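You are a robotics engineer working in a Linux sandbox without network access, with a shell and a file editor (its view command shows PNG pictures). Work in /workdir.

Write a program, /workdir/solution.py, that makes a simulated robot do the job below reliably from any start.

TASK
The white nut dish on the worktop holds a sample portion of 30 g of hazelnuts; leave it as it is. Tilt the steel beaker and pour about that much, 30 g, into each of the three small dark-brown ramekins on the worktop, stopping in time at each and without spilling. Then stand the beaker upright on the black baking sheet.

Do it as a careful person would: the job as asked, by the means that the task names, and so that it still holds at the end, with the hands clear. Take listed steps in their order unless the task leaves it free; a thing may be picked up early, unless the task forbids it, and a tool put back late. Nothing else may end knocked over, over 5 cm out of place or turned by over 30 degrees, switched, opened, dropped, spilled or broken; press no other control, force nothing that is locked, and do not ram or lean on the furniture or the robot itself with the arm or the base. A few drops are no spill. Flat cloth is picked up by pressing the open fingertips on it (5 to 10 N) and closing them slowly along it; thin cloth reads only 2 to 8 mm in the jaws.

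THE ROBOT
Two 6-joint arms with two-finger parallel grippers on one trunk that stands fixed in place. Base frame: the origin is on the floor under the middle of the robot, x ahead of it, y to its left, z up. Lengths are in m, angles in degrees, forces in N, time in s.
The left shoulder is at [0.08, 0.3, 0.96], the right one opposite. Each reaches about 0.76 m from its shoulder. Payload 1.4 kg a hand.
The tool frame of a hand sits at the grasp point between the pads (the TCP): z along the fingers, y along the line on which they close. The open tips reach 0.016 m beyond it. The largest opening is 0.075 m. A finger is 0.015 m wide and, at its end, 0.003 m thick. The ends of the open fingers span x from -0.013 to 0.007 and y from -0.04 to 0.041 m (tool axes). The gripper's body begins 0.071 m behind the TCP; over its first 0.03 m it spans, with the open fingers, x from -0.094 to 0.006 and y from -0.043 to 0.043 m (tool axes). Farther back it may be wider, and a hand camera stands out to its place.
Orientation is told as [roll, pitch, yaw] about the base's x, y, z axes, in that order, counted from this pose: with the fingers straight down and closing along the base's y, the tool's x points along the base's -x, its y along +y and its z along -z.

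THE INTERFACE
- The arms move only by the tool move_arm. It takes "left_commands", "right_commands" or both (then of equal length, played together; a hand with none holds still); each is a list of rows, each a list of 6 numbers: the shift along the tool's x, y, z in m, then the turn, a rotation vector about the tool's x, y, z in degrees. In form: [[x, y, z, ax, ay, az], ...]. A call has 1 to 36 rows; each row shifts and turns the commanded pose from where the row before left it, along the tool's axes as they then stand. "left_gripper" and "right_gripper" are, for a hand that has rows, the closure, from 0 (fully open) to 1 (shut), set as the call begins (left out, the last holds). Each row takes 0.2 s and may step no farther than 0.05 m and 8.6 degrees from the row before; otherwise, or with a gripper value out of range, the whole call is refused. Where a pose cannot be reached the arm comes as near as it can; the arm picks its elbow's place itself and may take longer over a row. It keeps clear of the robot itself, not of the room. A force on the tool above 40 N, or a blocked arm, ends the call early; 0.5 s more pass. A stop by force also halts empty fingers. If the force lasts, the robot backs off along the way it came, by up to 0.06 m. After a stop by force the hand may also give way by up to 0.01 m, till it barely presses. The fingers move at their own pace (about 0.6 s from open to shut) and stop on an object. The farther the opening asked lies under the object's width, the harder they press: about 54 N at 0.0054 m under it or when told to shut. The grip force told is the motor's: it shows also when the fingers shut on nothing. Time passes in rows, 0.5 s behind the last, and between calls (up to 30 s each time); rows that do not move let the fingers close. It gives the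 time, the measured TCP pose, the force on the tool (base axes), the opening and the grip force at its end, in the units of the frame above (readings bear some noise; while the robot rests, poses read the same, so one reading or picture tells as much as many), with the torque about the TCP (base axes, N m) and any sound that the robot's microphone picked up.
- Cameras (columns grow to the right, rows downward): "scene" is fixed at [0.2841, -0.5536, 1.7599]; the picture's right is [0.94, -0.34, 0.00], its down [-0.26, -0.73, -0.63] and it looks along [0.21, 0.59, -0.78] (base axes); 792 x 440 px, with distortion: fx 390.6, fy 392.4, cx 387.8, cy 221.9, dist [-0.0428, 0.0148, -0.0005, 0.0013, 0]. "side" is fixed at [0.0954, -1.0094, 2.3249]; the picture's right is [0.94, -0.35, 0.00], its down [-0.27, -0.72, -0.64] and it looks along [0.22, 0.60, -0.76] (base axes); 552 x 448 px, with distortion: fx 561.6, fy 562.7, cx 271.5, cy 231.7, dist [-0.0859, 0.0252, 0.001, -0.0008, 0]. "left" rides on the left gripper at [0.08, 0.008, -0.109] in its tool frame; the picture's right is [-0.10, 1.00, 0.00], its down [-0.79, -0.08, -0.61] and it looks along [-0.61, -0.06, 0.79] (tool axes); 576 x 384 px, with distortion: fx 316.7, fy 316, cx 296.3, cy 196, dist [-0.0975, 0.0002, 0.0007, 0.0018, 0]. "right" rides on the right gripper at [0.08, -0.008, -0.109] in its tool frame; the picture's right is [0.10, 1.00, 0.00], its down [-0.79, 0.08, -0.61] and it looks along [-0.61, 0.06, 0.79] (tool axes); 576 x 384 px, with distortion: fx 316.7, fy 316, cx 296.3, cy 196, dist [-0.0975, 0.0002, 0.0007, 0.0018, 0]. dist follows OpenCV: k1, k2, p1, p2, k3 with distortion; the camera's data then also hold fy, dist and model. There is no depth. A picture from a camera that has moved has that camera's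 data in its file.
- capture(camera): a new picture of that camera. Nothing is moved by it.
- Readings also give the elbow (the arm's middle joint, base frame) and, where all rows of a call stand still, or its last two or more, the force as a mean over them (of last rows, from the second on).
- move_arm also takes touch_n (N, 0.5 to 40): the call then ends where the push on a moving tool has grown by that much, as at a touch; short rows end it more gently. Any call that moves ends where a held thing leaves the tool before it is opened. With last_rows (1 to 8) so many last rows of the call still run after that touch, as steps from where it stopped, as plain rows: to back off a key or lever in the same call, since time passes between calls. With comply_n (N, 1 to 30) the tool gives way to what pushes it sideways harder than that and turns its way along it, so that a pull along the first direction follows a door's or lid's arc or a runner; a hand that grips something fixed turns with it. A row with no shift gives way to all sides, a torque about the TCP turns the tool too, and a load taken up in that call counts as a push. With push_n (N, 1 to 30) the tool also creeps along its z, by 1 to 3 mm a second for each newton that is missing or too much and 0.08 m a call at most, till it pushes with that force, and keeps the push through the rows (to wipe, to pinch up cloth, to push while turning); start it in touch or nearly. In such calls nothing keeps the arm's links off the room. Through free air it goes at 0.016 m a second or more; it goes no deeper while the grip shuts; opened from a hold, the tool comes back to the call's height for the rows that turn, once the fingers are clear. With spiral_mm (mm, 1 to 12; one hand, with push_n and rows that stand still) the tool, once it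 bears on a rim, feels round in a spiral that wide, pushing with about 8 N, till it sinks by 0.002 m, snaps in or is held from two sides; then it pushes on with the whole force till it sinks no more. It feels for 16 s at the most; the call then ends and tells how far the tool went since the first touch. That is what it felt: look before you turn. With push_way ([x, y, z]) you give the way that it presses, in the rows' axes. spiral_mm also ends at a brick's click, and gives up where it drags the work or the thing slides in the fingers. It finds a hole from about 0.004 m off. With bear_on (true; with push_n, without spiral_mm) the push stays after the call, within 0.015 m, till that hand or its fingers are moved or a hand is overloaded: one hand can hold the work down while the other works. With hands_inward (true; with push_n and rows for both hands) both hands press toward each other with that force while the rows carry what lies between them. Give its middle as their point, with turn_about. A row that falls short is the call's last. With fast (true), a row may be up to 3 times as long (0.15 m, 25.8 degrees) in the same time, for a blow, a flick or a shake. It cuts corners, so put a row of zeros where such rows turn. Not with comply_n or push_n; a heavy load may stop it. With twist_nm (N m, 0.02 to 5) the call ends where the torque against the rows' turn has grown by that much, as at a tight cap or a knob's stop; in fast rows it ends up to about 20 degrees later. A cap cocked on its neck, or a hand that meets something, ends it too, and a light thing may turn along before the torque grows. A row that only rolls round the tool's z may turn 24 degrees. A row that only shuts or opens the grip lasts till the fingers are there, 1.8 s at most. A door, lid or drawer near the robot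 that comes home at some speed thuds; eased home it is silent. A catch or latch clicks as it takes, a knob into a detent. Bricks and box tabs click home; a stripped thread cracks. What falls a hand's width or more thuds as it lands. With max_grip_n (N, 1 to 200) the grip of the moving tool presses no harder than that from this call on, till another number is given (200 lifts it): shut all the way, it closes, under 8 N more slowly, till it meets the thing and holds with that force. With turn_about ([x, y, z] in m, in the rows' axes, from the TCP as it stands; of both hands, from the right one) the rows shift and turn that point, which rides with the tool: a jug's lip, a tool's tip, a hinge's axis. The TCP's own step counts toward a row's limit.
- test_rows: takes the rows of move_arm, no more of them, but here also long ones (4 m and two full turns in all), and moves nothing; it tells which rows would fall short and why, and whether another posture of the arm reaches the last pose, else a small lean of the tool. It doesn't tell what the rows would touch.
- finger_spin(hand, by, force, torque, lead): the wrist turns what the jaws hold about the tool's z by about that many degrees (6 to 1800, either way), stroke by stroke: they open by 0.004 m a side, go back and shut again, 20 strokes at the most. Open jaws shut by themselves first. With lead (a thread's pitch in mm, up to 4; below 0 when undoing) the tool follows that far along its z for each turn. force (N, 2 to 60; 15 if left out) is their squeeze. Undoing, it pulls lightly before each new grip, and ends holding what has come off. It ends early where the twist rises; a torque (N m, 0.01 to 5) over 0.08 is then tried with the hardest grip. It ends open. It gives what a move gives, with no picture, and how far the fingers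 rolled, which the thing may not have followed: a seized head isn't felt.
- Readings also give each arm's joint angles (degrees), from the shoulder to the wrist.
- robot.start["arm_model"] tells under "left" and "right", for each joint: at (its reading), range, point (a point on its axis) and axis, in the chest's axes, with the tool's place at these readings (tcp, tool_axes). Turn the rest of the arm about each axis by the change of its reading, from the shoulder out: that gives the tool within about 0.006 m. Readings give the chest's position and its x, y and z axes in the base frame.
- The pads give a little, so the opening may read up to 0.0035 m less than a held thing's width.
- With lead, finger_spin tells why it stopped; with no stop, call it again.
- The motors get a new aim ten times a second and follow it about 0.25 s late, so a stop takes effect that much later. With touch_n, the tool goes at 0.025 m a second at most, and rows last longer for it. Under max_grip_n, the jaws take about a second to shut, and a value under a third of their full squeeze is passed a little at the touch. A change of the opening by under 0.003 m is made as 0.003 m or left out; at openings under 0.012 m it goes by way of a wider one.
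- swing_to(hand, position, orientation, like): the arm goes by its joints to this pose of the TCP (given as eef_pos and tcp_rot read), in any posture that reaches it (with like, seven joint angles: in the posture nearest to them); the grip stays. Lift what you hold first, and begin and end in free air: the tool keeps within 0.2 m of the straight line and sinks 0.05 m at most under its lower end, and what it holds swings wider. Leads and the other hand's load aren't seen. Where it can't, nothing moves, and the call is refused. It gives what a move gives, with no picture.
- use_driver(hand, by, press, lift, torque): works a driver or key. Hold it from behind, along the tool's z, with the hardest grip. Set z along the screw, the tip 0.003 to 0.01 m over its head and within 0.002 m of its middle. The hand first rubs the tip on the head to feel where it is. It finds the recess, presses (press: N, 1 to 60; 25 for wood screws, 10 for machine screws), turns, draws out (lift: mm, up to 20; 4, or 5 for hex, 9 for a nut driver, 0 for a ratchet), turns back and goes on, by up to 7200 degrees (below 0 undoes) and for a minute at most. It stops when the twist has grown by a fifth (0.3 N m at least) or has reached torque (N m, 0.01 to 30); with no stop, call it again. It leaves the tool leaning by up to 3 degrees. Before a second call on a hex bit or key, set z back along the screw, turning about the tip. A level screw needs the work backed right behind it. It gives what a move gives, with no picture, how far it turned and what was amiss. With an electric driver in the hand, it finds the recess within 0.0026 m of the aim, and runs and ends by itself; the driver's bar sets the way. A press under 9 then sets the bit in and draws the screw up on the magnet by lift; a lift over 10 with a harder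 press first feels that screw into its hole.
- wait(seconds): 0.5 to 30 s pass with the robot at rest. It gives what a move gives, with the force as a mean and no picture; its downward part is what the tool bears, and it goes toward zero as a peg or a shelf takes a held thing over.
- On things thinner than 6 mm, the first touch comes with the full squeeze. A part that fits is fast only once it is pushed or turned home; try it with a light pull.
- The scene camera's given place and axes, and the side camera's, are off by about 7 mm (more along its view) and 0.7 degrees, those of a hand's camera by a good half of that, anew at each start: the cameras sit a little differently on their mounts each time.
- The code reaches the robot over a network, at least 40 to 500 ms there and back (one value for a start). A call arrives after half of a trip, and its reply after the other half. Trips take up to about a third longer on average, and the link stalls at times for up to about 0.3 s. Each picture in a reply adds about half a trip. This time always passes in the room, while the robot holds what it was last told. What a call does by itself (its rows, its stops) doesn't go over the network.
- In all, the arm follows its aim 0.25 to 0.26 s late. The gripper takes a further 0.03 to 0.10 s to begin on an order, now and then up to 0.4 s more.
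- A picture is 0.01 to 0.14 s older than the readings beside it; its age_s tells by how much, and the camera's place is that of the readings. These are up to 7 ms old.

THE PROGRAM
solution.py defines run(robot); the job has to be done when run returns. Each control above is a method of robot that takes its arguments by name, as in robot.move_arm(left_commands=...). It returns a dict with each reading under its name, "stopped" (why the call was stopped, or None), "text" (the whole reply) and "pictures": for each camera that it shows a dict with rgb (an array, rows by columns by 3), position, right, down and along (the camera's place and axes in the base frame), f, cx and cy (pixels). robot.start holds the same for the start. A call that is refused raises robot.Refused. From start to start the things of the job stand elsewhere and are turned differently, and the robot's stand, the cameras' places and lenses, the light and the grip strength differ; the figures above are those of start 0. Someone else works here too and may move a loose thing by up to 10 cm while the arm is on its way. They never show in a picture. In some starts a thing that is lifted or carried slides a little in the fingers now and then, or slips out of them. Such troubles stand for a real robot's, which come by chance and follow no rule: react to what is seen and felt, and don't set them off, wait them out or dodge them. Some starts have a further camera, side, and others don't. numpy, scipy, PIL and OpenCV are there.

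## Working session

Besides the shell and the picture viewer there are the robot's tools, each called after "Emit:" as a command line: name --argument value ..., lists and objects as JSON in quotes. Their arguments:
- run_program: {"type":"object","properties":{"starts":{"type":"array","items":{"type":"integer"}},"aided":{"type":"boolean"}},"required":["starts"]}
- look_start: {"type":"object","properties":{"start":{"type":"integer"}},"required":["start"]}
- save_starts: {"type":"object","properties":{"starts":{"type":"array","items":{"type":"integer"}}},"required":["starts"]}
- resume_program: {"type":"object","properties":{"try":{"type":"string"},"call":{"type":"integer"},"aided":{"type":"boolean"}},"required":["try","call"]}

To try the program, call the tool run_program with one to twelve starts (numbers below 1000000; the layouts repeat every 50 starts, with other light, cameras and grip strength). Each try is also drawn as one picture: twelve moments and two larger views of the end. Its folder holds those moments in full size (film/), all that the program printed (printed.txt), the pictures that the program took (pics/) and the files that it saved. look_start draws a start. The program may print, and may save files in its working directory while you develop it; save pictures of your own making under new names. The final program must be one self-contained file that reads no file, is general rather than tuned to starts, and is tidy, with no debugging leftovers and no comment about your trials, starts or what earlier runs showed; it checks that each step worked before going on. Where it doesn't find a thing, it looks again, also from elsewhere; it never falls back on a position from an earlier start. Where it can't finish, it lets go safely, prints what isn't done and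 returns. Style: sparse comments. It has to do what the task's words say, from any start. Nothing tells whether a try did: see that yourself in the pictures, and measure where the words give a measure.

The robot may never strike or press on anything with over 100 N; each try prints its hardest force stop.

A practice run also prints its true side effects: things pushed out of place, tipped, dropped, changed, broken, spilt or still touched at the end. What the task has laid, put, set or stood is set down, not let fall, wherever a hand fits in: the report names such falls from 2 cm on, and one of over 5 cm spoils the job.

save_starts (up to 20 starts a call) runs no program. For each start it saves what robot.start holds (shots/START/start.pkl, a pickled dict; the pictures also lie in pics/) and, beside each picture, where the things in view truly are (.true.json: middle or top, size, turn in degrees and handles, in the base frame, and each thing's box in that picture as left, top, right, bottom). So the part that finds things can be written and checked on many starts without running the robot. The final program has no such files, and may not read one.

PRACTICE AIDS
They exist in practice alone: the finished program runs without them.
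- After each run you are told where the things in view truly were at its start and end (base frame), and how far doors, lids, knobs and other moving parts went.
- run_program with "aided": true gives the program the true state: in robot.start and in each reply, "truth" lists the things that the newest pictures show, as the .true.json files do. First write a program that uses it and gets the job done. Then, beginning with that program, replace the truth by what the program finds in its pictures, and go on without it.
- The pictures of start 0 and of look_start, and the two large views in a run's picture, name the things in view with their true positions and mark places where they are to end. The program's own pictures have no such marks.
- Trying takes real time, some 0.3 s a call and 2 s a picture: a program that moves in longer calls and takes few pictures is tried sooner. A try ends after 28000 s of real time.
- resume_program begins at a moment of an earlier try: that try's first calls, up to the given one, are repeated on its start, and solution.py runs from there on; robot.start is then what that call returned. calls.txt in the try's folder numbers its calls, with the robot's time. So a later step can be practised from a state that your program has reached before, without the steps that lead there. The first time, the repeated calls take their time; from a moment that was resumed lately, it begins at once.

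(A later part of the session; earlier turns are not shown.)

```bash
cd /workdir; for f in runs/0{19,20,21,22,24,25,27}_*/log.txt; do awk -v f=$(basename $(dirname $f)) '/^grasp/{g=$2" "$3" "$10" "$11} /^lift/{l=$2} /!!.*left the tool/{print f, g, "|", $2,$5,$6} /slipped out/{print f,g,"| slipped"}' $f; done; echo; for f in runs/0{19,20,21}_*/log.txt; do awk -v f=$(basename $(dirname $f)) 'BEGIN{printf "%s:",f} /^grasp/{printf " G(%s %s)",$10,$11} /^fill/{printf " >%s,%s,%s",$(NF-2),$(NF-1),$NF} END{print ""}' $f | cut -c1-230; done
```

```text
021_start13  | 57 row 2
021_start18  | 20 row 1
021_start2 right c16 o67.8 d28 | 17 row 7
021_start21 right c202 o67.6 d41 | 226 row 5
021_start21 right c202 o67.6 d41 | 235 row 5
021_start22 right c152 o68.0 d41 | 153 row 5
021_start22 right c174 o64.5 d41 | 175 row 6
021_start22 right c194 o63.7 d42 | 220 row 5
021_start22 right c194 o63.7 d42 | 247 row 6
021_start26 right c98 o68.0 d42 | 99 row 6
021_start31 right c214 o67.3 d38 | 252 row 7
025_start55 right c20 o71.0 d13 | 22 row 8
027_start26 left c17 o69.0 d37 | 20 row 11

:
:
021_start13:
021_start18:
021_start19: G(o64.8 d40) >o63.6,d38,sw4 >o62.7,d42,sw13 G(o65.7 d42) >o62.9,d47,sw-7 G(o66.2 d41)
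021_start2: G(o67.8 d28) G(o65.5 d37) >o63.3,d35,sw10 G(o67.8 d41) >o60.5,d66,sw14 G(o63.3 d41) >o62.7,d44,sw1 G(o68.3 d42)
021_start21: G(o69.2 d31) G(o68.8 d39) >o62.7,d48,sw2 G(o64.2 d41) >o60.0,d71,sw12 G(o63.1 d41) >o63.1,d40,sw-0 G(o67.6 d41)
021_start22: G(o67.5 d42) >o62.1,d45,sw7 >o61.3,d53,sw17 G(o69.1 d42) >o62.4,d55,sw13 G(o68.0 d41) G(o64.5 d41) G(o63.7 d42)
021_start26: G(o69.0 d36) >o62.9,d45,sw7 >o61.5,d59,sw14 G(o68.0 d42) G(o68.0 d42) >o62.6,d44,sw4
021_start31: G(o70.6 d14) G(o64.8 d39) >o63.2,d42,sw16 G(o67.5 d39) >o61.6,d61,sw7 G(o63.5 d41) G(o63.9 d41) >o60.1,d75,sw10 G(o67.3 d38)basename: extra operand ‘runs/019_start6’
Try 'basename --help' for more information.
awk: fatal: cannot open file `runs/019_*/log.txt' for reading: No such file or directory
basename: extra operand ‘runs/020_start15’
Try 'basename --help' for more information.
awk: fatal: cannot open file `runs/020_*/log.txt' for reading: No such file or directory
basename: extra operand ‘runs/019_start6’
Try 'basename --help' for more information.
awk: cmd. line:1: fatal: cannot open file `runs/019_*/log.txt' for reading: No such file or directory
basename: extra operand ‘runs/020_start15’
Try 'basename --help' for more information.
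awk: cmd. line:1: fatal: cannot open file `runs/020_*/log.txt' for reading: No such file or directory
```

```bash
cd /workdir; ls; wc -l src/*; cat dev/mk.sh; cat src/a_kin.py src/b_arm.py
```

```text
dev
learn
m.png
m1.png
m2.png
old
pics
runs
shots
solution.py
src
start0
  134 src/a_kin.py
   97 src/b_arm.py
   34 src/c_pic.py
   87 src/d_disc.py
   95 src/d_far.py
   32 src/d_heap.py
   61 src/d_side.py
  176 src/e_plan.py
  288 src/f_hand.py
  209 src/f_job.py
  264 src/f_zz_weights.py
 1477 total
#!/bin/bash
cd /workdir; cat src/[a-f]_*.py "$@" > solution.py; python -c "exec(open('solution.py').read())" && echo built
"""Pours a 30 g portion of hazelnuts into each of three ramekins and stands the beaker on the sheet."""
import base64
import itertools

import cv2
import numpy as np
from scipy.optimize import least_squares, linear_sum_assignment
from scipy.spatial.transform import Rotation

TOP = 0.92
BEAKER_HEIGHT, BEAKER_FOOT, BEAKER_MOUTH = 0.125, 0.028, 0.036
RAMEKIN_HEIGHT, RAMEKIN_RADIUS = 0.041, 0.044
SHEET_SIZE, SHEET_HEIGHT = (0.24, 0.18), 0.018
WORK_AREA = np.array([0.62, 0.0, TOP])
PORTION = 30.0
ENOUGH = PORTION - 3

SIDE = {'left': 1.0, 'right': -1.0}
UP = np.array([0.0, 0.0, 1.0])
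FINGERS_DOWN = np.diag([-1.0, 1.0, -1.0])
LIMITS = np.array([[-140, 140], [-85, 115], [16, 170], [-84, 84], [-84, 84], [-116.5, 116.5]])
UPPER_ARM, FOREARM, WRIST_TO_TCP = 0.264, np.array([0.245, 0.0, 0.06]), np.array([0.044, 0.0, 0.1663])
LEAST_BEND = 20.0
STIFFNESS = np.array([80.0, 80, 80, 10, 10, 10])
FRICTION = np.array([0.3, 0.7, 0.45, 0.5, 0.4, 0.3])
PARKED, READY = np.array([0.0, -40, 129, 58, 0, 0]), np.array([0.0, -25, 100, 45, 0, 0])


class Trouble(Exception):
    """A step has failed, and may work after a new look."""


class Hopeless(Exception):
    """The job cannot be finished."""


# Kinematics. A posture q holds the six joint angles in degrees; a pose is (position, axes).

def turn(axis, degrees):
    angle = np.radians(degrees)
    i, j = (axis + 1) % 3, (axis + 2) % 3
    m = np.zeros(np.shape(angle) + (3, 3))
    m[..., axis, axis] = 1
    m[..., i, i] = m[..., j, j] = np.cos(angle)
    m[..., j, i], m[..., i, j] = np.sin(angle), -np.sin(angle)
    return m


def unit(v):
    return np.asarray(v, float) / np.linalg.norm(v, axis=-1, keepdims=True)


def distance(a, b):
    return np.linalg.norm(np.asarray(a)[..., :2] - np.asarray(b)[..., :2], axis=-1)


def at_height(xy, z):
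    return np.array([xy[0], xy[1], z])


def beaker_radius(depth):
    return BEAKER_MOUTH - (BEAKER_MOUTH - BEAKER_FOOT) * depth / BEAKER_HEIGHT


def arm_base(hand):
    return np.array([0.06, 0.3 * SIDE[hand], 0.96])


def bearing(hand, place):
    away = np.asarray(place)[:2] - arm_base(hand)[:2]
    return np.degrees(np.arctan2(away[1], away[0]))


def forward(hand, q):
    """The tool's pose and points along the forearm and wrist."""
    q = np.asarray(q, float)
    axes = turn(2, q[..., 0]) @ turn(1, q[..., 1])
    elbow = arm_base(hand) + turn(2, q[..., 0]) @ [0.02, 0, 0] + axes @ [0, 0, UPPER_ARM]
    axes = axes @ turn(1, q[..., 2] - 90)
    links = [elbow + axes @ (FOREARM * [share, 1, 1]) for share in (0.5, 0.75, 1)]
    axes = axes @ turn(1, q[..., 3] - 90)
    wrist = links[-1] + axes @ [0, 0, -0.074]
    links.append(wrist + axes @ [0.05, 0, 0])
    axes = axes @ turn(0, q[..., 4]) @ turn(2, q[..., 5]) @ FINGERS_DOWN
    return wrist + axes @ WRIST_TO_TCP, axes, np.stack(links, -2)


def inverse(hand, position, axes):
    """The posture for a pose, or the nearest one that leaves the elbow bent: a stretched arm misreads forces."""
    wrist = position - axes @ WRIST_TO_TCP - arm_base(hand)
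    q1 = np.degrees(np.arctan2(wrist[1], wrist[0]))
    m = turn(2, -q1) @ axes
    pitch = np.degrees(np.arctan2(-m[0, 2], -m[2, 2]))
    m = turn(1, -pitch) @ m
    q5, q6 = np.degrees([np.arcsin(np.clip(m[1, 2], -1, 1)), np.arctan2(-m[0, 1], -m[0, 0])])
    out = np.hypot(wrist[0], wrist[1]) - 0.02 + 0.074 * np.sin(np.radians(pitch))
    up = wrist[2] + 0.074 * np.cos(np.radians(pitch))
    fore = np.linalg.norm(FOREARM)
    cosine = (out ** 2 + up ** 2 - UPPER_ARM ** 2 - fore ** 2) / (2 * UPPER_ARM * fore)
    bend = np.arccos(np.clip(cosine, -1, np.cos(np.radians(LEAST_BEND))))
    q2 = np.degrees(np.arctan2(out, up) - np.arctan2(fore * np.sin(bend), UPPER_ARM + fore * np.cos(bend)))
    q3 = np.degrees(bend + np.arctan2(FOREARM[2], FOREARM[0]))
    return np.array([q1, q2, q3, (pitch - q2 - q3) % 360 - 180, q5, q6])


def joint_room(postures):
    """Degrees left to the nearest limit; negative for a pose out of reach."""
    q = np.atleast_2d(postures)
    return min((q - LIMITS[:, 0] - [0, 0, 19, 0, 0, 0]).min(), (LIMITS[:, 1] - q).min())


def shortfall(hand, position, axes):
    """How far a pose lies beyond the arm's reach; 1 where a joint's limit is in the way."""
    q = inverse(hand, position, axes)
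    if np.any((q < LIMITS[:, 0]) | (q > LIMITS[:, 1])):
        return 1.0
    return round(float(np.linalg.norm(forward(hand, q)[0] - position)), 4)


def hand_axes(heading, pitch, roll=0.0):
    return turn(2, heading) @ turn(1, pitch - 90) @ turn(2, roll) @ FINGERS_DOWN


def camera_mount(hand):
    """The hand camera's place in the tool frame, and its right, down and along axes as rows."""
    s = SIDE[hand]
    u, _, v = np.linalg.svd([[-0.10 * s, 1, 0], [-0.79, -0.08 * s, -0.61], [-0.61, -0.06 * s, 0.79]])
    return np.array([0.08, 0.008 * s, -0.109]), u @ v


def droop(hand, q, load):
    """How far each joint gives under a load (kg) at the tool."""
    height = forward(hand, np.vstack([q, q + 0.01 * np.eye(6)]))[0][:, 2]
    return np.degrees(-9.81 * load * (height[1:] - height[0]) / np.radians(0.01) / STIFFNESS)


class Arm:
    """Moves one arm through postures, allowing for its droop and friction."""

    def __init__(self, robot, hand):
        self.robot, self.hand = robot, hand
        self.load, self.adrift = 0.0, False
        self.take(robot.start)
        self.restart()

    def take(self, reply):
        s, angles = SIDE[self.hand], reply[self.hand + '_joint angles']
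        self.measured = np.array([-s * angles[0], angles[1], angles[3], angles[4], s * (angles[5] - 90), s * angles[6]])
        self.opening = reply[self.hand + '_opening']

    def restart(self):
        self.q, self.lead, self.trim = self.measured.copy(), np.zeros(6), np.zeros(6)
        self.command = forward(self.hand, self.q - droop(self.hand, self.q, self.load))[:2]

    def anchor(self):
        """Makes the robot's commanded pose the one kept here again."""
        position, axes = self.command
        angles = Rotation.from_matrix(axes @ FINGERS_DOWN).as_euler('xyz', degrees=True)
        self.take(self.robot.swing_to(hand=self.hand, position=position.tolist(), orientation=angles.tolist()))
        self.adrift = False

    @property
    def pose(self):
        return forward(self.hand, self.measured)[:2]

    def rows(self, postures, fast):
        rows = []
        for q in postures:
            self.lead = np.clip(self.lead + 3 * (q - self.q), -FRICTION, FRICTION)
            self.q = np.array(q, float)
            aim = q - droop(self.hand, q, self.load) + self.lead + self.trim
            position, axes, _ = forward(self.hand, np.clip(aim, LIMITS[:, 0] - 1, LIMITS[:, 1] + 1))
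            shift = self.command[1].T @ (position - self.command[0])
            spin = Rotation.from_matrix(self.command[1].T @ axes).as_rotvec(degrees=True)
            parts = int(max(np.linalg.norm(shift) / 0.0499, np.linalg.norm(spin) / 8.59) / (3 if fast else 1)) + 1
            for k in range(parts):
                done = Rotation.from_rotvec(spin * k / parts, degrees=True).as_matrix()
                rows.append([float(v) for v in np.r_[done.T @ shift, spin] / parts])
            self.command = position, axes
        return rows

    def follow(self, postures, closure=None, fast=False, **options):
        rows = self.rows(postures, fast)
        for first in range(0, len(rows), 36):
            order = {self.hand + '_commands': rows[first:first + 36], 'fast': fast, **options}
            if closure is not None:
                order[self.hand + '_gripper'] = closure
            reply = self.robot.move_arm(**order)
            self.take(reply)
            if reply['stopped']:
                self.restart()
                self.adrift = True
                raise Trouble(f'the {self.hand} arm was stopped: {reply["stopped"]}')
            self.adrift |= 'out of reach' in reply['text']

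    def steps(self, start, end, stride=0.042, angle=7.5):
        """Postures along the straight way in joint space, one for each row."""
        for count in itertools.count(1):
            path = np.linspace(start, end, count + 1)
            positions, axes, _ = forward(self.hand, path)
            spins = Rotation.from_matrix(np.swapaxes(axes[:-1], 1, 2) @ axes[1:]).magnitude()
            if np.linalg.norm(np.diff(positions, axis=0), axis=1).max() < stride and np.degrees(spins.max()) < angle:
                return list(path[1:])

    def way(self, *postures, **pace):
        stops = [self.q, *postures]
        return [q for start, end in zip(stops, stops[1:]) for q in self.steps(start, end, **pace)]

    def go(self, *postures, closure=None, **pace):
        self.follow(self.way(*postures, **pace), closure)

    def miss(self):
        return forward(self.hand, self.q)[0] - self.pose[0]

    def settle(self, within=0.002, tries=3):
        for _ in range(tries):
            if np.linalg.norm(self.miss()) < within:
                return
            error = self.q - self.measured
            stuck = np.abs(error) > 0.12
            self.trim += np.where(stuck, np.where(error * self.lead > 0, 0.9, 0.3) * error, 0)
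            self.lead = np.where(stuck, FRICTION * np.sign(error), self.lead)
            self.follow([self.q])

    def weigh(self, trust=1.0):
        """Corrects the load from how far the wrist hangs below its posture."""
        per_kg = droop(self.hand, self.q, 1.0)
        self.load = float(np.clip(self.load + trust * (self.measured - self.q)[3] / per_kg[3], 0.05, 0.5))

    def picture(self):
        return Picture(self.robot.capture(camera=self.hand)['pictures'][self.hand])
```

```bash
cd /workdir; cat src/e_plan.py
```

```text
# Planning.

STANDOFF = 0.065
FIRM_STRETCH, RIM_STRETCH, MOST_STRETCH = 0.35, 0.7, 1.5
ENOUGH_ROOM, AMPLE_ROOM = 0.006, 0.015
LIP_ABOVE_RIM, LIP_BEFORE_MIDDLE = 0.030, 0.010
LOOKING_TILT = 76.0


class Grip:
    """Where the beaker's mouth and axis lie in the tool frame.

    A stretch of 0 is the firmest grip; with more, the hand is flatter, higher and reaches farther."""

    def __init__(self, stretch):
        self.stretch, self.pitch = stretch, 20 - 22 * stretch
        self.first_depth = np.interp(stretch, (0, FIRM_STRETCH, RIM_STRETCH), (0.041, 0.031, 0.013))
        self.opening, self.misfits = 2 * BEAKER_MOUTH, 0
        axes = hand_axes(0, self.pitch)
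        self.axis = axes.T @ UP
        self.mouth = axes.T @ [0.01 * min(stretch, 1), 0, self.first_depth]

    @property
    def depth(self):
        return self.mouth @ self.axis

    @property
    def swing(self):
        return np.degrees(np.arcsin(-self.axis[2])) - self.pitch

    def upright(self, mouth, heading):
        """The tool's pose with the beaker upright, as far as the camera stays clear of the worktop."""
        least_swing = (self.depth - self.first_depth) / 0.0019 - 5
        axes = hand_axes(heading, min(self.pitch + max(self.swing, least_swing), 34))
        return mouth - BEAKER_HEIGHT * UP - axes @ (self.mouth - BEAKER_HEIGHT * self.axis), axes

    def axes_for(self, hand, heading, pitch, tilt):
        g, p = np.radians([self.pitch, pitch])
        roll = np.arccos((np.cos(np.radians(tilt)) - np.sin(g) * np.sin(p)) / (np.cos(g) * np.cos(p)))
        return hand_axes(heading, pitch, -SIDE[hand] * np.degrees(roll))


def standing_posture(hand, grip, mouth, heading, up=0.0, back=0.0):
    position, axes = grip.upright(mouth, heading)
    return inverse(hand, position - back * axes[:, 2] + (up + back * max(axes[2, 2], 0)) * UP, axes)


def looking_postures(hand, grip, target, pitches, away=0.22):
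    """Postures within reach that roll the hand so that its camera looks down at the target, past what it holds."""
    eye, camera = camera_mount(hand)
    sight = eye + away * unit(np.array([-SIDE[hand] * 0.6, -0.22, 1]) @ camera)
    heading, postures = bearing(hand, target), []
    for pitch in pitches:
        axes = grip.axes_for(hand, heading, pitch, LOOKING_TILT) if grip else hand_axes(heading, pitch, -SIDE[hand] * 90)
        postures.append(inverse(hand, target - axes @ sight, axes))
    return [q for q in postures if joint_room(q) > 0], postures[-1]


def looking_posture(hand, grip, target, pitch=28, away=0.22):
    reached, flattest = looking_postures(hand, grip, target, range(pitch, 2, -2), away)
    return reached[0] if reached else flattest


def beaker_viewpoint(hand, mouth):
    """The steepest look at the beaker that is within reach; a flatter one is taken from farther off."""
    for pitch, away in ((16, 0.22), (12, 0.26), (8, 0.32), (4, 0.36)):
        reached, posture = looking_postures(hand, None, mouth, [pitch], away)
        if reached:
            break
    return posture


def pouring_posture(hand, grip, rim, stance, tilt, ahead=0.0):
    slant, pitch = stance
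    axes = grip.axes_for(hand, bearing(hand, rim) + SIDE[hand] * slant, pitch, tilt)
    axis = axes @ grip.axis
    lip = rim + LIP_ABOVE_RIM * UP + (ahead - LIP_BEFORE_MIDDLE) * unit(axis * [1, 1, 0])
    return inverse(hand, lip + BEAKER_MOUTH * unit(UP - axis[2] * axis) - axes @ grip.mouth, axes)


def pouring_stance(hand, grip, rim, tilt):
    """The slant and pitch of the hand that leave the joints most room around this tilt, and that room."""
    def room(stance):
        return joint_room([pouring_posture(hand, grip, rim, stance, tilt + more, ahead)
                           for more, ahead in ((-20, -0.012), (8, -0.012), (8, 0.01))])

    best = max(itertools.product(range(-5, 51, 5), (2, 6, 10, 14)),
               key=lambda stance: min(room(stance), 4) - 0.03 * abs(stance[0] - 15) - 0.1 * abs(stance[1] - 10))
    return best, room(best)


def can_fill(hand, rim):
    return pouring_stance(hand, Grip(0), rim, 96)[1] > 0 and bool(looking_postures(hand, Grip(0), rim, [16])[0])


def approach(hand, grip, mouth, ramekins, sheet=None):
    """The heading on which the camera, which hangs low behind the fingers, has most room; and that room.

    The room is negative where the camera would touch something or the hand would fall short."""
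    def room(heading):
        position, axes = grip.upright(mouth, heading)
        way = position - np.outer([0, 0.04, 0.08], axes[:, 2])
        low = way + axes @ [0.084, 0, -0.117] - (0.018 + mouth[2] - BEAKER_HEIGHT) * UP
        beside = distance(low[:, None], ramekins).min(1) - RAMEKIN_RADIUS
        rooms = [np.maximum(0.6 * (beside - 0.02), low[:, 2] - RAMEKIN_HEIGHT)]
        if sheet:
            rooms.append(np.maximum(0.6 * (sheet.gap(low) - 0.02), low[:, 2] - SHEET_HEIGHT))
        short = max(shortfall(hand, point, axes) for point in (way[0] + 0.01 * UP, way[-1]))
        return 2 * min(np.min(rooms), 0) - short if short else min(np.min(rooms), 0.025)

    straight = bearing(hand, mouth)
    best = max(straight + np.arange(-40, 41, 8), key=lambda heading: room(heading) - 1e-4 * abs(heading - straight))
    return best, room(best)


def choose_grip(hand, mouth, ramekins, sheet):
    """The firmest grip that reaches the beaker, its heading and its room."""
    options = []
    for stretch in np.arange(0, MOST_STRETCH, 0.05):
        options.append((Grip(stretch), *approach(hand, Grip(stretch), mouth, ramekins, sheet)))
        if options[-1][2] > ENOUGH_ROOM:
            break
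    return max(options, key=lambda option: option[2] - 0.002 * option[0].stretch)


def reaching_grip(hand, mouth, heading, stretch, most=MOST_STRETCH):
    """The grip of this stretch, or of as much more as it takes to reach the beaker."""
    while stretch < most and 0 < shortfall(hand, *Grip(stretch).upright(mouth, heading)) < 1:
        stretch += 0.05
    return Grip(min(stretch, most))


def free_room(spots, ramekins, sheet):
    """The room around the foot of a beaker that stands at these places."""
    beside = distance(spots[:, None], ramekins).min(1) - RAMEKIN_RADIUS - 0.004
    return np.minimum(beside, sheet.gap(spots)) - BEAKER_FOOT


def nearer_spot(mouth, heading, ramekins, sheet):
    """A place nearer to the hand that the beaker can be drawn to just above the worktop."""
    def way(aside):
        return mouth - np.outer([0.03, 0.05, 0.075], turn(2, heading + aside)[:, 0])

    return way(max(range(-45, 46, 15), key=lambda a: min(free_room(way(a), ramekins, sheet).min(), 0.03) - 1e-4 * abs(a)))[-1]


def relay_spot(giver, grip, taker, height, ramekins, sheet):
    """A free place between the ramekins and the sheet where one hand can stand the beaker and one can take it."""
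    nearest = min(ramekins[:, 0].min(), sheet.middle[0])
    spots = grid(np.arange(nearest, 0.72, 0.015), np.arange(-0.3, 0.2, 0.015), height).reshape(-1, 3)
    own = free_room(spots, ramekins, sheet)
    reach = np.maximum(distance(spots, arm_base(giver)), distance(spots, arm_base(taker)))
    between = (spots[:, 1] < ramekins[:, 1].min() + 0.02) & (spots[:, 1] > sheet.middle[1] - 0.1)
    worth = np.where(between & (own > 0.015), 0.5 * np.minimum(own, 0.05) - 0.25 * np.maximum(reach - 0.66, 0), -1)
    best, most = None, -0.015
    for k in np.argsort(-worth):
        if worth[k] <= most:
            break
        heading, room = approach(giver, grip, spots[k], ramekins, sheet)
        room = min(worth[k], room, approach(taker, Grip(0.15), spots[k], ramekins, sheet)[1])
        if room > most:
            best, most = (spots[k], heading), room
    return best


def sheet_spot(hand, grip, sheet, height, ramekins):
    """The place nearest the sheet's middle at which the hand can stand the beaker, and its heading."""
    inward = unit(arm_base(hand)[:2] - sheet.middle)
    for nearer in np.arange(0, 0.07, 0.01):
        spot = at_height(sheet.middle + nearer * inward, height)
        heading, room = approach(hand, grip, spot, ramekins)
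        if room > 0 and sheet.gap(spot) < -0.05:
            return spot, heading
    return None
```

```bash
cd /workdir; cat src/f_hand.py
```

```text
# Skills of one hand. Its places are as its own camera and joint readings have them.

STROKE = 0.022
STANDING_SPREAD = np.array([0.007, 0.007, 0.008, 0.02, 0.03])
HELD_SPREAD = np.array([0.005, 0.002, 0.007, 0.09, 0.035])
OPENING_NEAR_MOUTH = 0.0642


class Hand(Arm):
    def __init__(self, robot, hand):
        super().__init__(robot, hand)
        self.grip, self.gripper, self.tips_aside, self.rise, self.misses = None, None, 0.0, 0.0, 0
        self.empty_views = [Picture(robot.start['pictures'][hand])]
        self.parked, self.aside = False, np.array([SIDE[hand], 0, 0, 0, 0, 0])

    def leave(self):
        if self.parked:
            self.parked = False
            self.go(READY)

    def park(self):
        if self.grip:
            self.go(READY + 30 * self.aside)
        elif not self.parked:
            self.go(READY, PARKED + 15 * self.aside, closure=0.0)
            self.parked = True

    def back_off(self):
        """Opens the fingers and takes them away, upward first so that they cannot hook the beaker's rim."""
        self.follow([self.q] * 3, closure=0.0)
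        position, axes, _ = forward(self.hand, self.q)
        self.go(*[inverse(self.hand, position - back * axes[:, 2] + up * UP, axes)
                  for back, up in ((0.01, 0.045), (0.09, 0.09))], stride=0.025)

    def recover(self):
        """Gets free after a stop or a slip, and out of the cameras' way."""
        self.take(self.robot.wait(seconds=0.5))
        if self.grip and not self.holds:
            self.grip, self.load, self.adrift = None, 0.0, True
            self.restart()
        if self.adrift and not self.grip:
            self.back_off()
        if self.adrift:
            self.anchor()
        if self.grip:
            position, axes, _ = forward(self.hand, self.q)
            self.go(inverse(self.hand, position + 0.05 * UP, axes))
        self.park()

    def overview(self, along):
        self.leave()
        eye, camera = camera_mount(self.hand)
        target = WORK_AREA + [0, along, 0]
        axes = hand_axes(bearing(self.hand, target), 80)
        self.go(inverse(self.hand, target - axes @ (eye + 0.48 * unit(np.array([0, -0.15, 1]) @ camera)), axes))
        picture = self.picture()
        self.park()
        return picture

    def see_beaker(self, place):
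        self.leave()
        mouth = at_height(place, TOP + BEAKER_HEIGHT + self.rise)
        for shift in ([0, 0, 0], [-0.04, 0, 0.03], [0, -0.05 * SIDE[self.hand], 0.03]):
            aim = mouth + shift
            for _ in range(3):
                self.go(beaker_viewpoint(self.hand, aim), closure=0.0)
                picture = self.picture()
                rim = find_rim(picture, at_height(aim, mouth[2]), BEAKER_MOUTH - 0.002,
                               lambda rim: body_score(picture, rim.place) > 0.25)
                if rim is None:
                    break
                self.empty_views[1:] = [picture]
                if distance(rim.place, aim) < 0.035:
                    return rim.place
                aim = at_height(rim.place, aim[2])
        raise Trouble('the beaker is not where it was seen')

    def see_standing(self, mouth, between=False):
        """The mouth of the beaker that stands just beyond the open fingers, or between them; or None."""
        picture, (position, axes) = self.picture(), self.pose
        if not between:
            self.gripper = gripper_mask(self.empty_views + [picture])
            self.tips_aside = fingertip_offset(picture, self.gripper, position, axes)
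        aside, best, most = self.tips_aside * axes[:, 1], None, 0.63
        for higher in np.array([0, -1, 1]) * (0.015 if between else 0.025):
            seen, _, score = fit_beaker(picture, mouth + aside + higher * UP, UP, STANDING_SPREAD, self.gripper)
            if score > most + 0.05:
                best, most = seen - aside, score
            if most > 0.8:
                break
        return best

    def edge_up(self, mouth, heading, stretch):
        """Brings the fingers round the rim of a far beaker in steps, with a look after each: a long arm strays."""
        steps_left, most, ahead = 2, MOST_STRETCH, turn(2, heading)[:, 0]
        for _ in range(10):
            back = 0.022 * steps_left
            grip = reaching_grip(self.hand, mouth + (0.004 - back) * ahead, heading, stretch, most)
            self.go(standing_posture(self.hand, grip, mouth, heading, back=back), stride=0.02)
            self.settle(0.002, 2)
            if self.miss()[2] < -0.007 and grip.pitch < 1:  # the camera rests on the worktop
                most, self.trim = grip.stretch - 0.15, np.zeros(6)
            seen = self.see_standing(mouth, between=True)
            if seen is None:
                steps_left = min(steps_left + 1, 3)
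                continue
            mouth = seen
            short, aside, low = (grip.upright(mouth, heading)[0] - self.pose[0]) @ turn(2, heading)
            if abs(aside) < 0.003 + 0.001 * steps_left and low > -0.006 - 0.2 * back:
                if not steps_left and short < 0.008:
                    return mouth, grip
                steps_left = max(steps_left - 1, 0)
        self.back_off()
        raise Trouble('the fingers did not get round the beaker')

    def grasp(self, mouth, heading, grip):
        """Closes the fingers on the standing beaker and returns where its mouth is."""
        def before(back, up=0.0):
            return standing_posture(self.hand, grip, mouth, heading, up, back)

        first = grip = Grip(min(grip.stretch, RIM_STRETCH))
        self.go(before(0.09, 0.085), before(0.08, 0.03))
        self.go(before(STANDOFF), stride=0.015)
        self.settle()
        mouth = self.see_standing(mouth)
        if mouth is None:
            self.back_off()
            raise Trouble('the beaker is not in front of the fingers')
        grip = reaching_grip(self.hand, mouth, heading, first.stretch)
        if grip.stretch > FIRM_STRETCH:
            mouth, grip = self.edge_up(mouth, heading, first.stretch)
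        else:
            self.go(before(STANDOFF - 0.01))
            self.settle(0.0015)
            self.go(before(0), stride=0.02)
            self.settle(0.006, 1)
        self.rise = mouth[2] - TOP - BEAKER_HEIGHT
        position, axes = self.pose
        self.follow([self.q] * 4, closure=1.0, max_grip_n=20 if grip.stretch >= RIM_STRETCH else 200)
        if not self.holds:
            self.back_off()
            raise Trouble('the fingers did not close on the beaker')
        grip.mouth, grip.axis = axes.T @ (mouth - position) * [1, 0, 1], unit(axes.T @ UP * [1, 0, 1])
        self.grip, self.load, grip.opening = grip, 0.27, self.opening
        return mouth

    def lift(self, mouth, heading):
        self.go(standing_posture(self.hand, self.grip, mouth, heading, 0.08), stride=0.015)
        self.weigh()
        self.see_held()

    @property
    def holds(self):
        return 0.052 < self.opening < 0.073

    def holds_well(self, slack=1.0):
        """Whether the beaker has slid and swung in the fingers by less than this share of what a pour allows."""
        grip = self.grip
        return (grip.misfits < 2 and 0.02 < grip.depth < 0.041 + 0.032 * slack and self.opening > 0.0637 - 0.004 * slack
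                and -14 * slack < grip.swing < 20 * slack)

    def see_held(self):
        """A picture, by which the grip is corrected where the beaker has slid in the fingers."""
        if not self.holds:
            raise Trouble('the beaker has slipped out')
        picture, grip = self.picture(), self.grip
        position, axes = self.pose

        def fit(mouth, spread):
            mouth, axis, score = fit_beaker(picture, position + axes @ mouth, axes @ grip.axis, spread, self.gripper)
            return axes.T @ (mouth - position), unit(axes.T @ axis * [1, 0, 1]), score

        narrowing = max(min(grip.opening, OPENING_NEAR_MOUTH) - self.opening, 0)
        slid = narrowing * BEAKER_HEIGHT / (BEAKER_MOUTH - BEAKER_FOOT) / 2
        grip.mouth, grip.opening = grip.mouth + slid * grip.axis, min(grip.opening, self.opening)
        mouth, axis, score = fit(grip.mouth, HELD_SPREAD * (1.5 if slid > 0.004 else 1))
        if self.opening > OPENING_NEAR_MOUTH and score < 0.9:
            by_the_rim = fit(0.008 * grip.axis, HELD_SPREAD * [1, 1, 1, 2, 1])
            if by_the_rim[2] > max(score + 0.05, 0.75):
                grip.mouth, grip.axis, _ = mouth, axis, score = by_the_rim
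        grip.misfits = 0 if score > 0.6 else grip.misfits + 1
        if score > 0.55:
            grip.mouth, grip.axis = 0.3 * grip.mouth + 0.7 * mouth, unit(0.3 * grip.axis + 0.7 * axis)
        return picture

    def set_down(self, mouth, heading):
        """Lowers the beaker till it is borne, eases off and opens the fingers; returns where its mouth then is."""
        def above(height):
            return standing_posture(self.hand, self.grip, mouth, heading, height)

        self.weigh(0.5)
        for depth in (0.012, 0.027, 0.042, 0.057):
            self.go(above(-depth), stride=0.008)
            if -self.miss()[2] > 0.009:
                break
        floor = -depth - self.miss()[2]
        self.load = 0.1
        self.go(above(floor - 0.002))
        self.load = 0.0
        self.follow([self.q] * 3, closure=0.0)
        self.grip = None
        return mouth + floor * UP

    def draw(self, mouth, spot, heading):
        """Moves the beaker, held by its rim, to a nearer spot just above the worktop."""
        self.go(standing_posture(self.hand, self.grip, mouth, heading, 0.02), stride=0.012)
        self.weigh()
        self.go(standing_posture(self.hand, self.grip, spot, heading, 0.018), stride=0.015)
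        self.set_down(spot, heading)
        self.back_off()

    def put(self, mouth, heading, hover=0.08):
        """Stands the beaker under this place of its mouth, lets go and returns where the mouth is then seen."""
        self.go(standing_posture(self.hand, self.grip, mouth, heading, hover), stride=min(hover, 0.042))
        self.see_held()
        self.go(standing_posture(self.hand, self.grip, mouth, heading, 0.03), stride=0.02)
        mouth = self.set_down(mouth, heading)
        position, axes, _ = forward(self.hand, self.q)
        self.go(inverse(self.hand, position - STANDOFF * axes[:, 2], axes), stride=0.02)
        mouth = self.see_standing(mouth)
        self.go(inverse(self.hand, position - 0.08 * axes[:, 2] + 0.1 * UP, axes), stride=0.03)
        if mouth is None:
            raise Trouble('the beaker is not seen standing where it was put')
        return mouth

    def hidden(self, picture):
        """The pixels that the fingers and the held beaker cover."""
        position, axes = self.pose
        height, width = picture.rgb.shape[:2]
        tips = picture.project(position + np.array([[0.01, -0.05, 0.022], [0.01, 0.05, 0.022]]) @ axes.T)
        shapes = [np.vstack([tips, [(x, y * height) for x in (0, width) for y in (0.85, 1)]])]
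        if self.grip:
            left, right = outline(picture.eye, position + axes @ self.grip.mouth, axes @ self.grip.axis)[:2]
            shapes.append(picture.project(np.vstack([left + 0.1 * (left - right), right + 0.1 * (right - left)])))
        mask = np.zeros((height, width), np.uint8)
        for shape in shapes:
            cv2.fillConvexPoly(mask, cv2.convexHull(shape.astype(np.int32)), 1)
        return mask > 0

    def see_sheet(self, place):
        """The sheet near a place, or None."""
        for away in (0.38, 0.44):
            middle = at_height(place, TOP + self.rise)
            self.go(looking_posture(self.hand, self.grip, middle, 28, away))
            picture = self.see_held() if self.grip else self.picture()
            score, sheet = find_sheet(picture, middle, 0.14, self.hidden(picture))
            if score > 0.4:
                if distance(sheet.middle, place) < 0.04 or away > 0.4:
                    return sheet
                place = sheet.middle
        return None

    def see_ramekin(self, place, arrived=False):
        """The rim of the ramekin near a place, seen whole and from the usual side."""
        for shift in ([0, 0, 0], [-0.04, 0, 0.02], [0, -0.05 * SIDE[self.hand], 0.02], [0.04, 0.04 * SIDE[self.hand], 0]):
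            aim = place + shift
            for _ in range(3):
                if not arrived:
                    self.go(looking_posture(self.hand, self.grip, aim))
                self.weigh(0.4)
                rim = find_rim(self.see_held(), aim, RAMEKIN_RADIUS)
                if rim is None:
                    arrived = False
                    break
                if np.linalg.norm(rim.place - aim) < 0.014 and rim.quality > 0.7:
                    return rim
                aim, arrived = rim.place, False
        raise Trouble('a ramekin is not where it was seen')

    def shake(self, rim, stance, tilt):
        """Tips the beaker to this tilt, jogs it once along itself, tips it back and returns to look."""
        def at(back, ahead=-0.012):
            return pouring_posture(self.hand, self.grip, rim + 0.0004 * back * UP, stance, tilt - back, ahead)

        rows = self.way(at(14)) + [at(7), at(2), at(0), at(0, STROKE - 0.012), at(0), at(8), at(14), at(14), at(14), at(20)]
        self.follow(rows + self.steps(rows[-1], looking_posture(self.hand, self.grip, rim)), fast=True)

    def portion(self, rim):
        """The grams in the ramekin, from more pictures where it is near a portion."""
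        guesses = [grams_in(rim)]
        while len(guesses) < 3 and abs(np.mean(guesses) - ENOUGH) < 4 / len(guesses):
            again = find_rim(self.picture(), rim.place, RAMEKIN_RADIUS)
            if again is None or again.quality < 0.7 or np.linalg.norm(again.place - rim.place) > 0.01:
                break
            guesses.append(grams_in(again))
        return np.mean(guesses)
```

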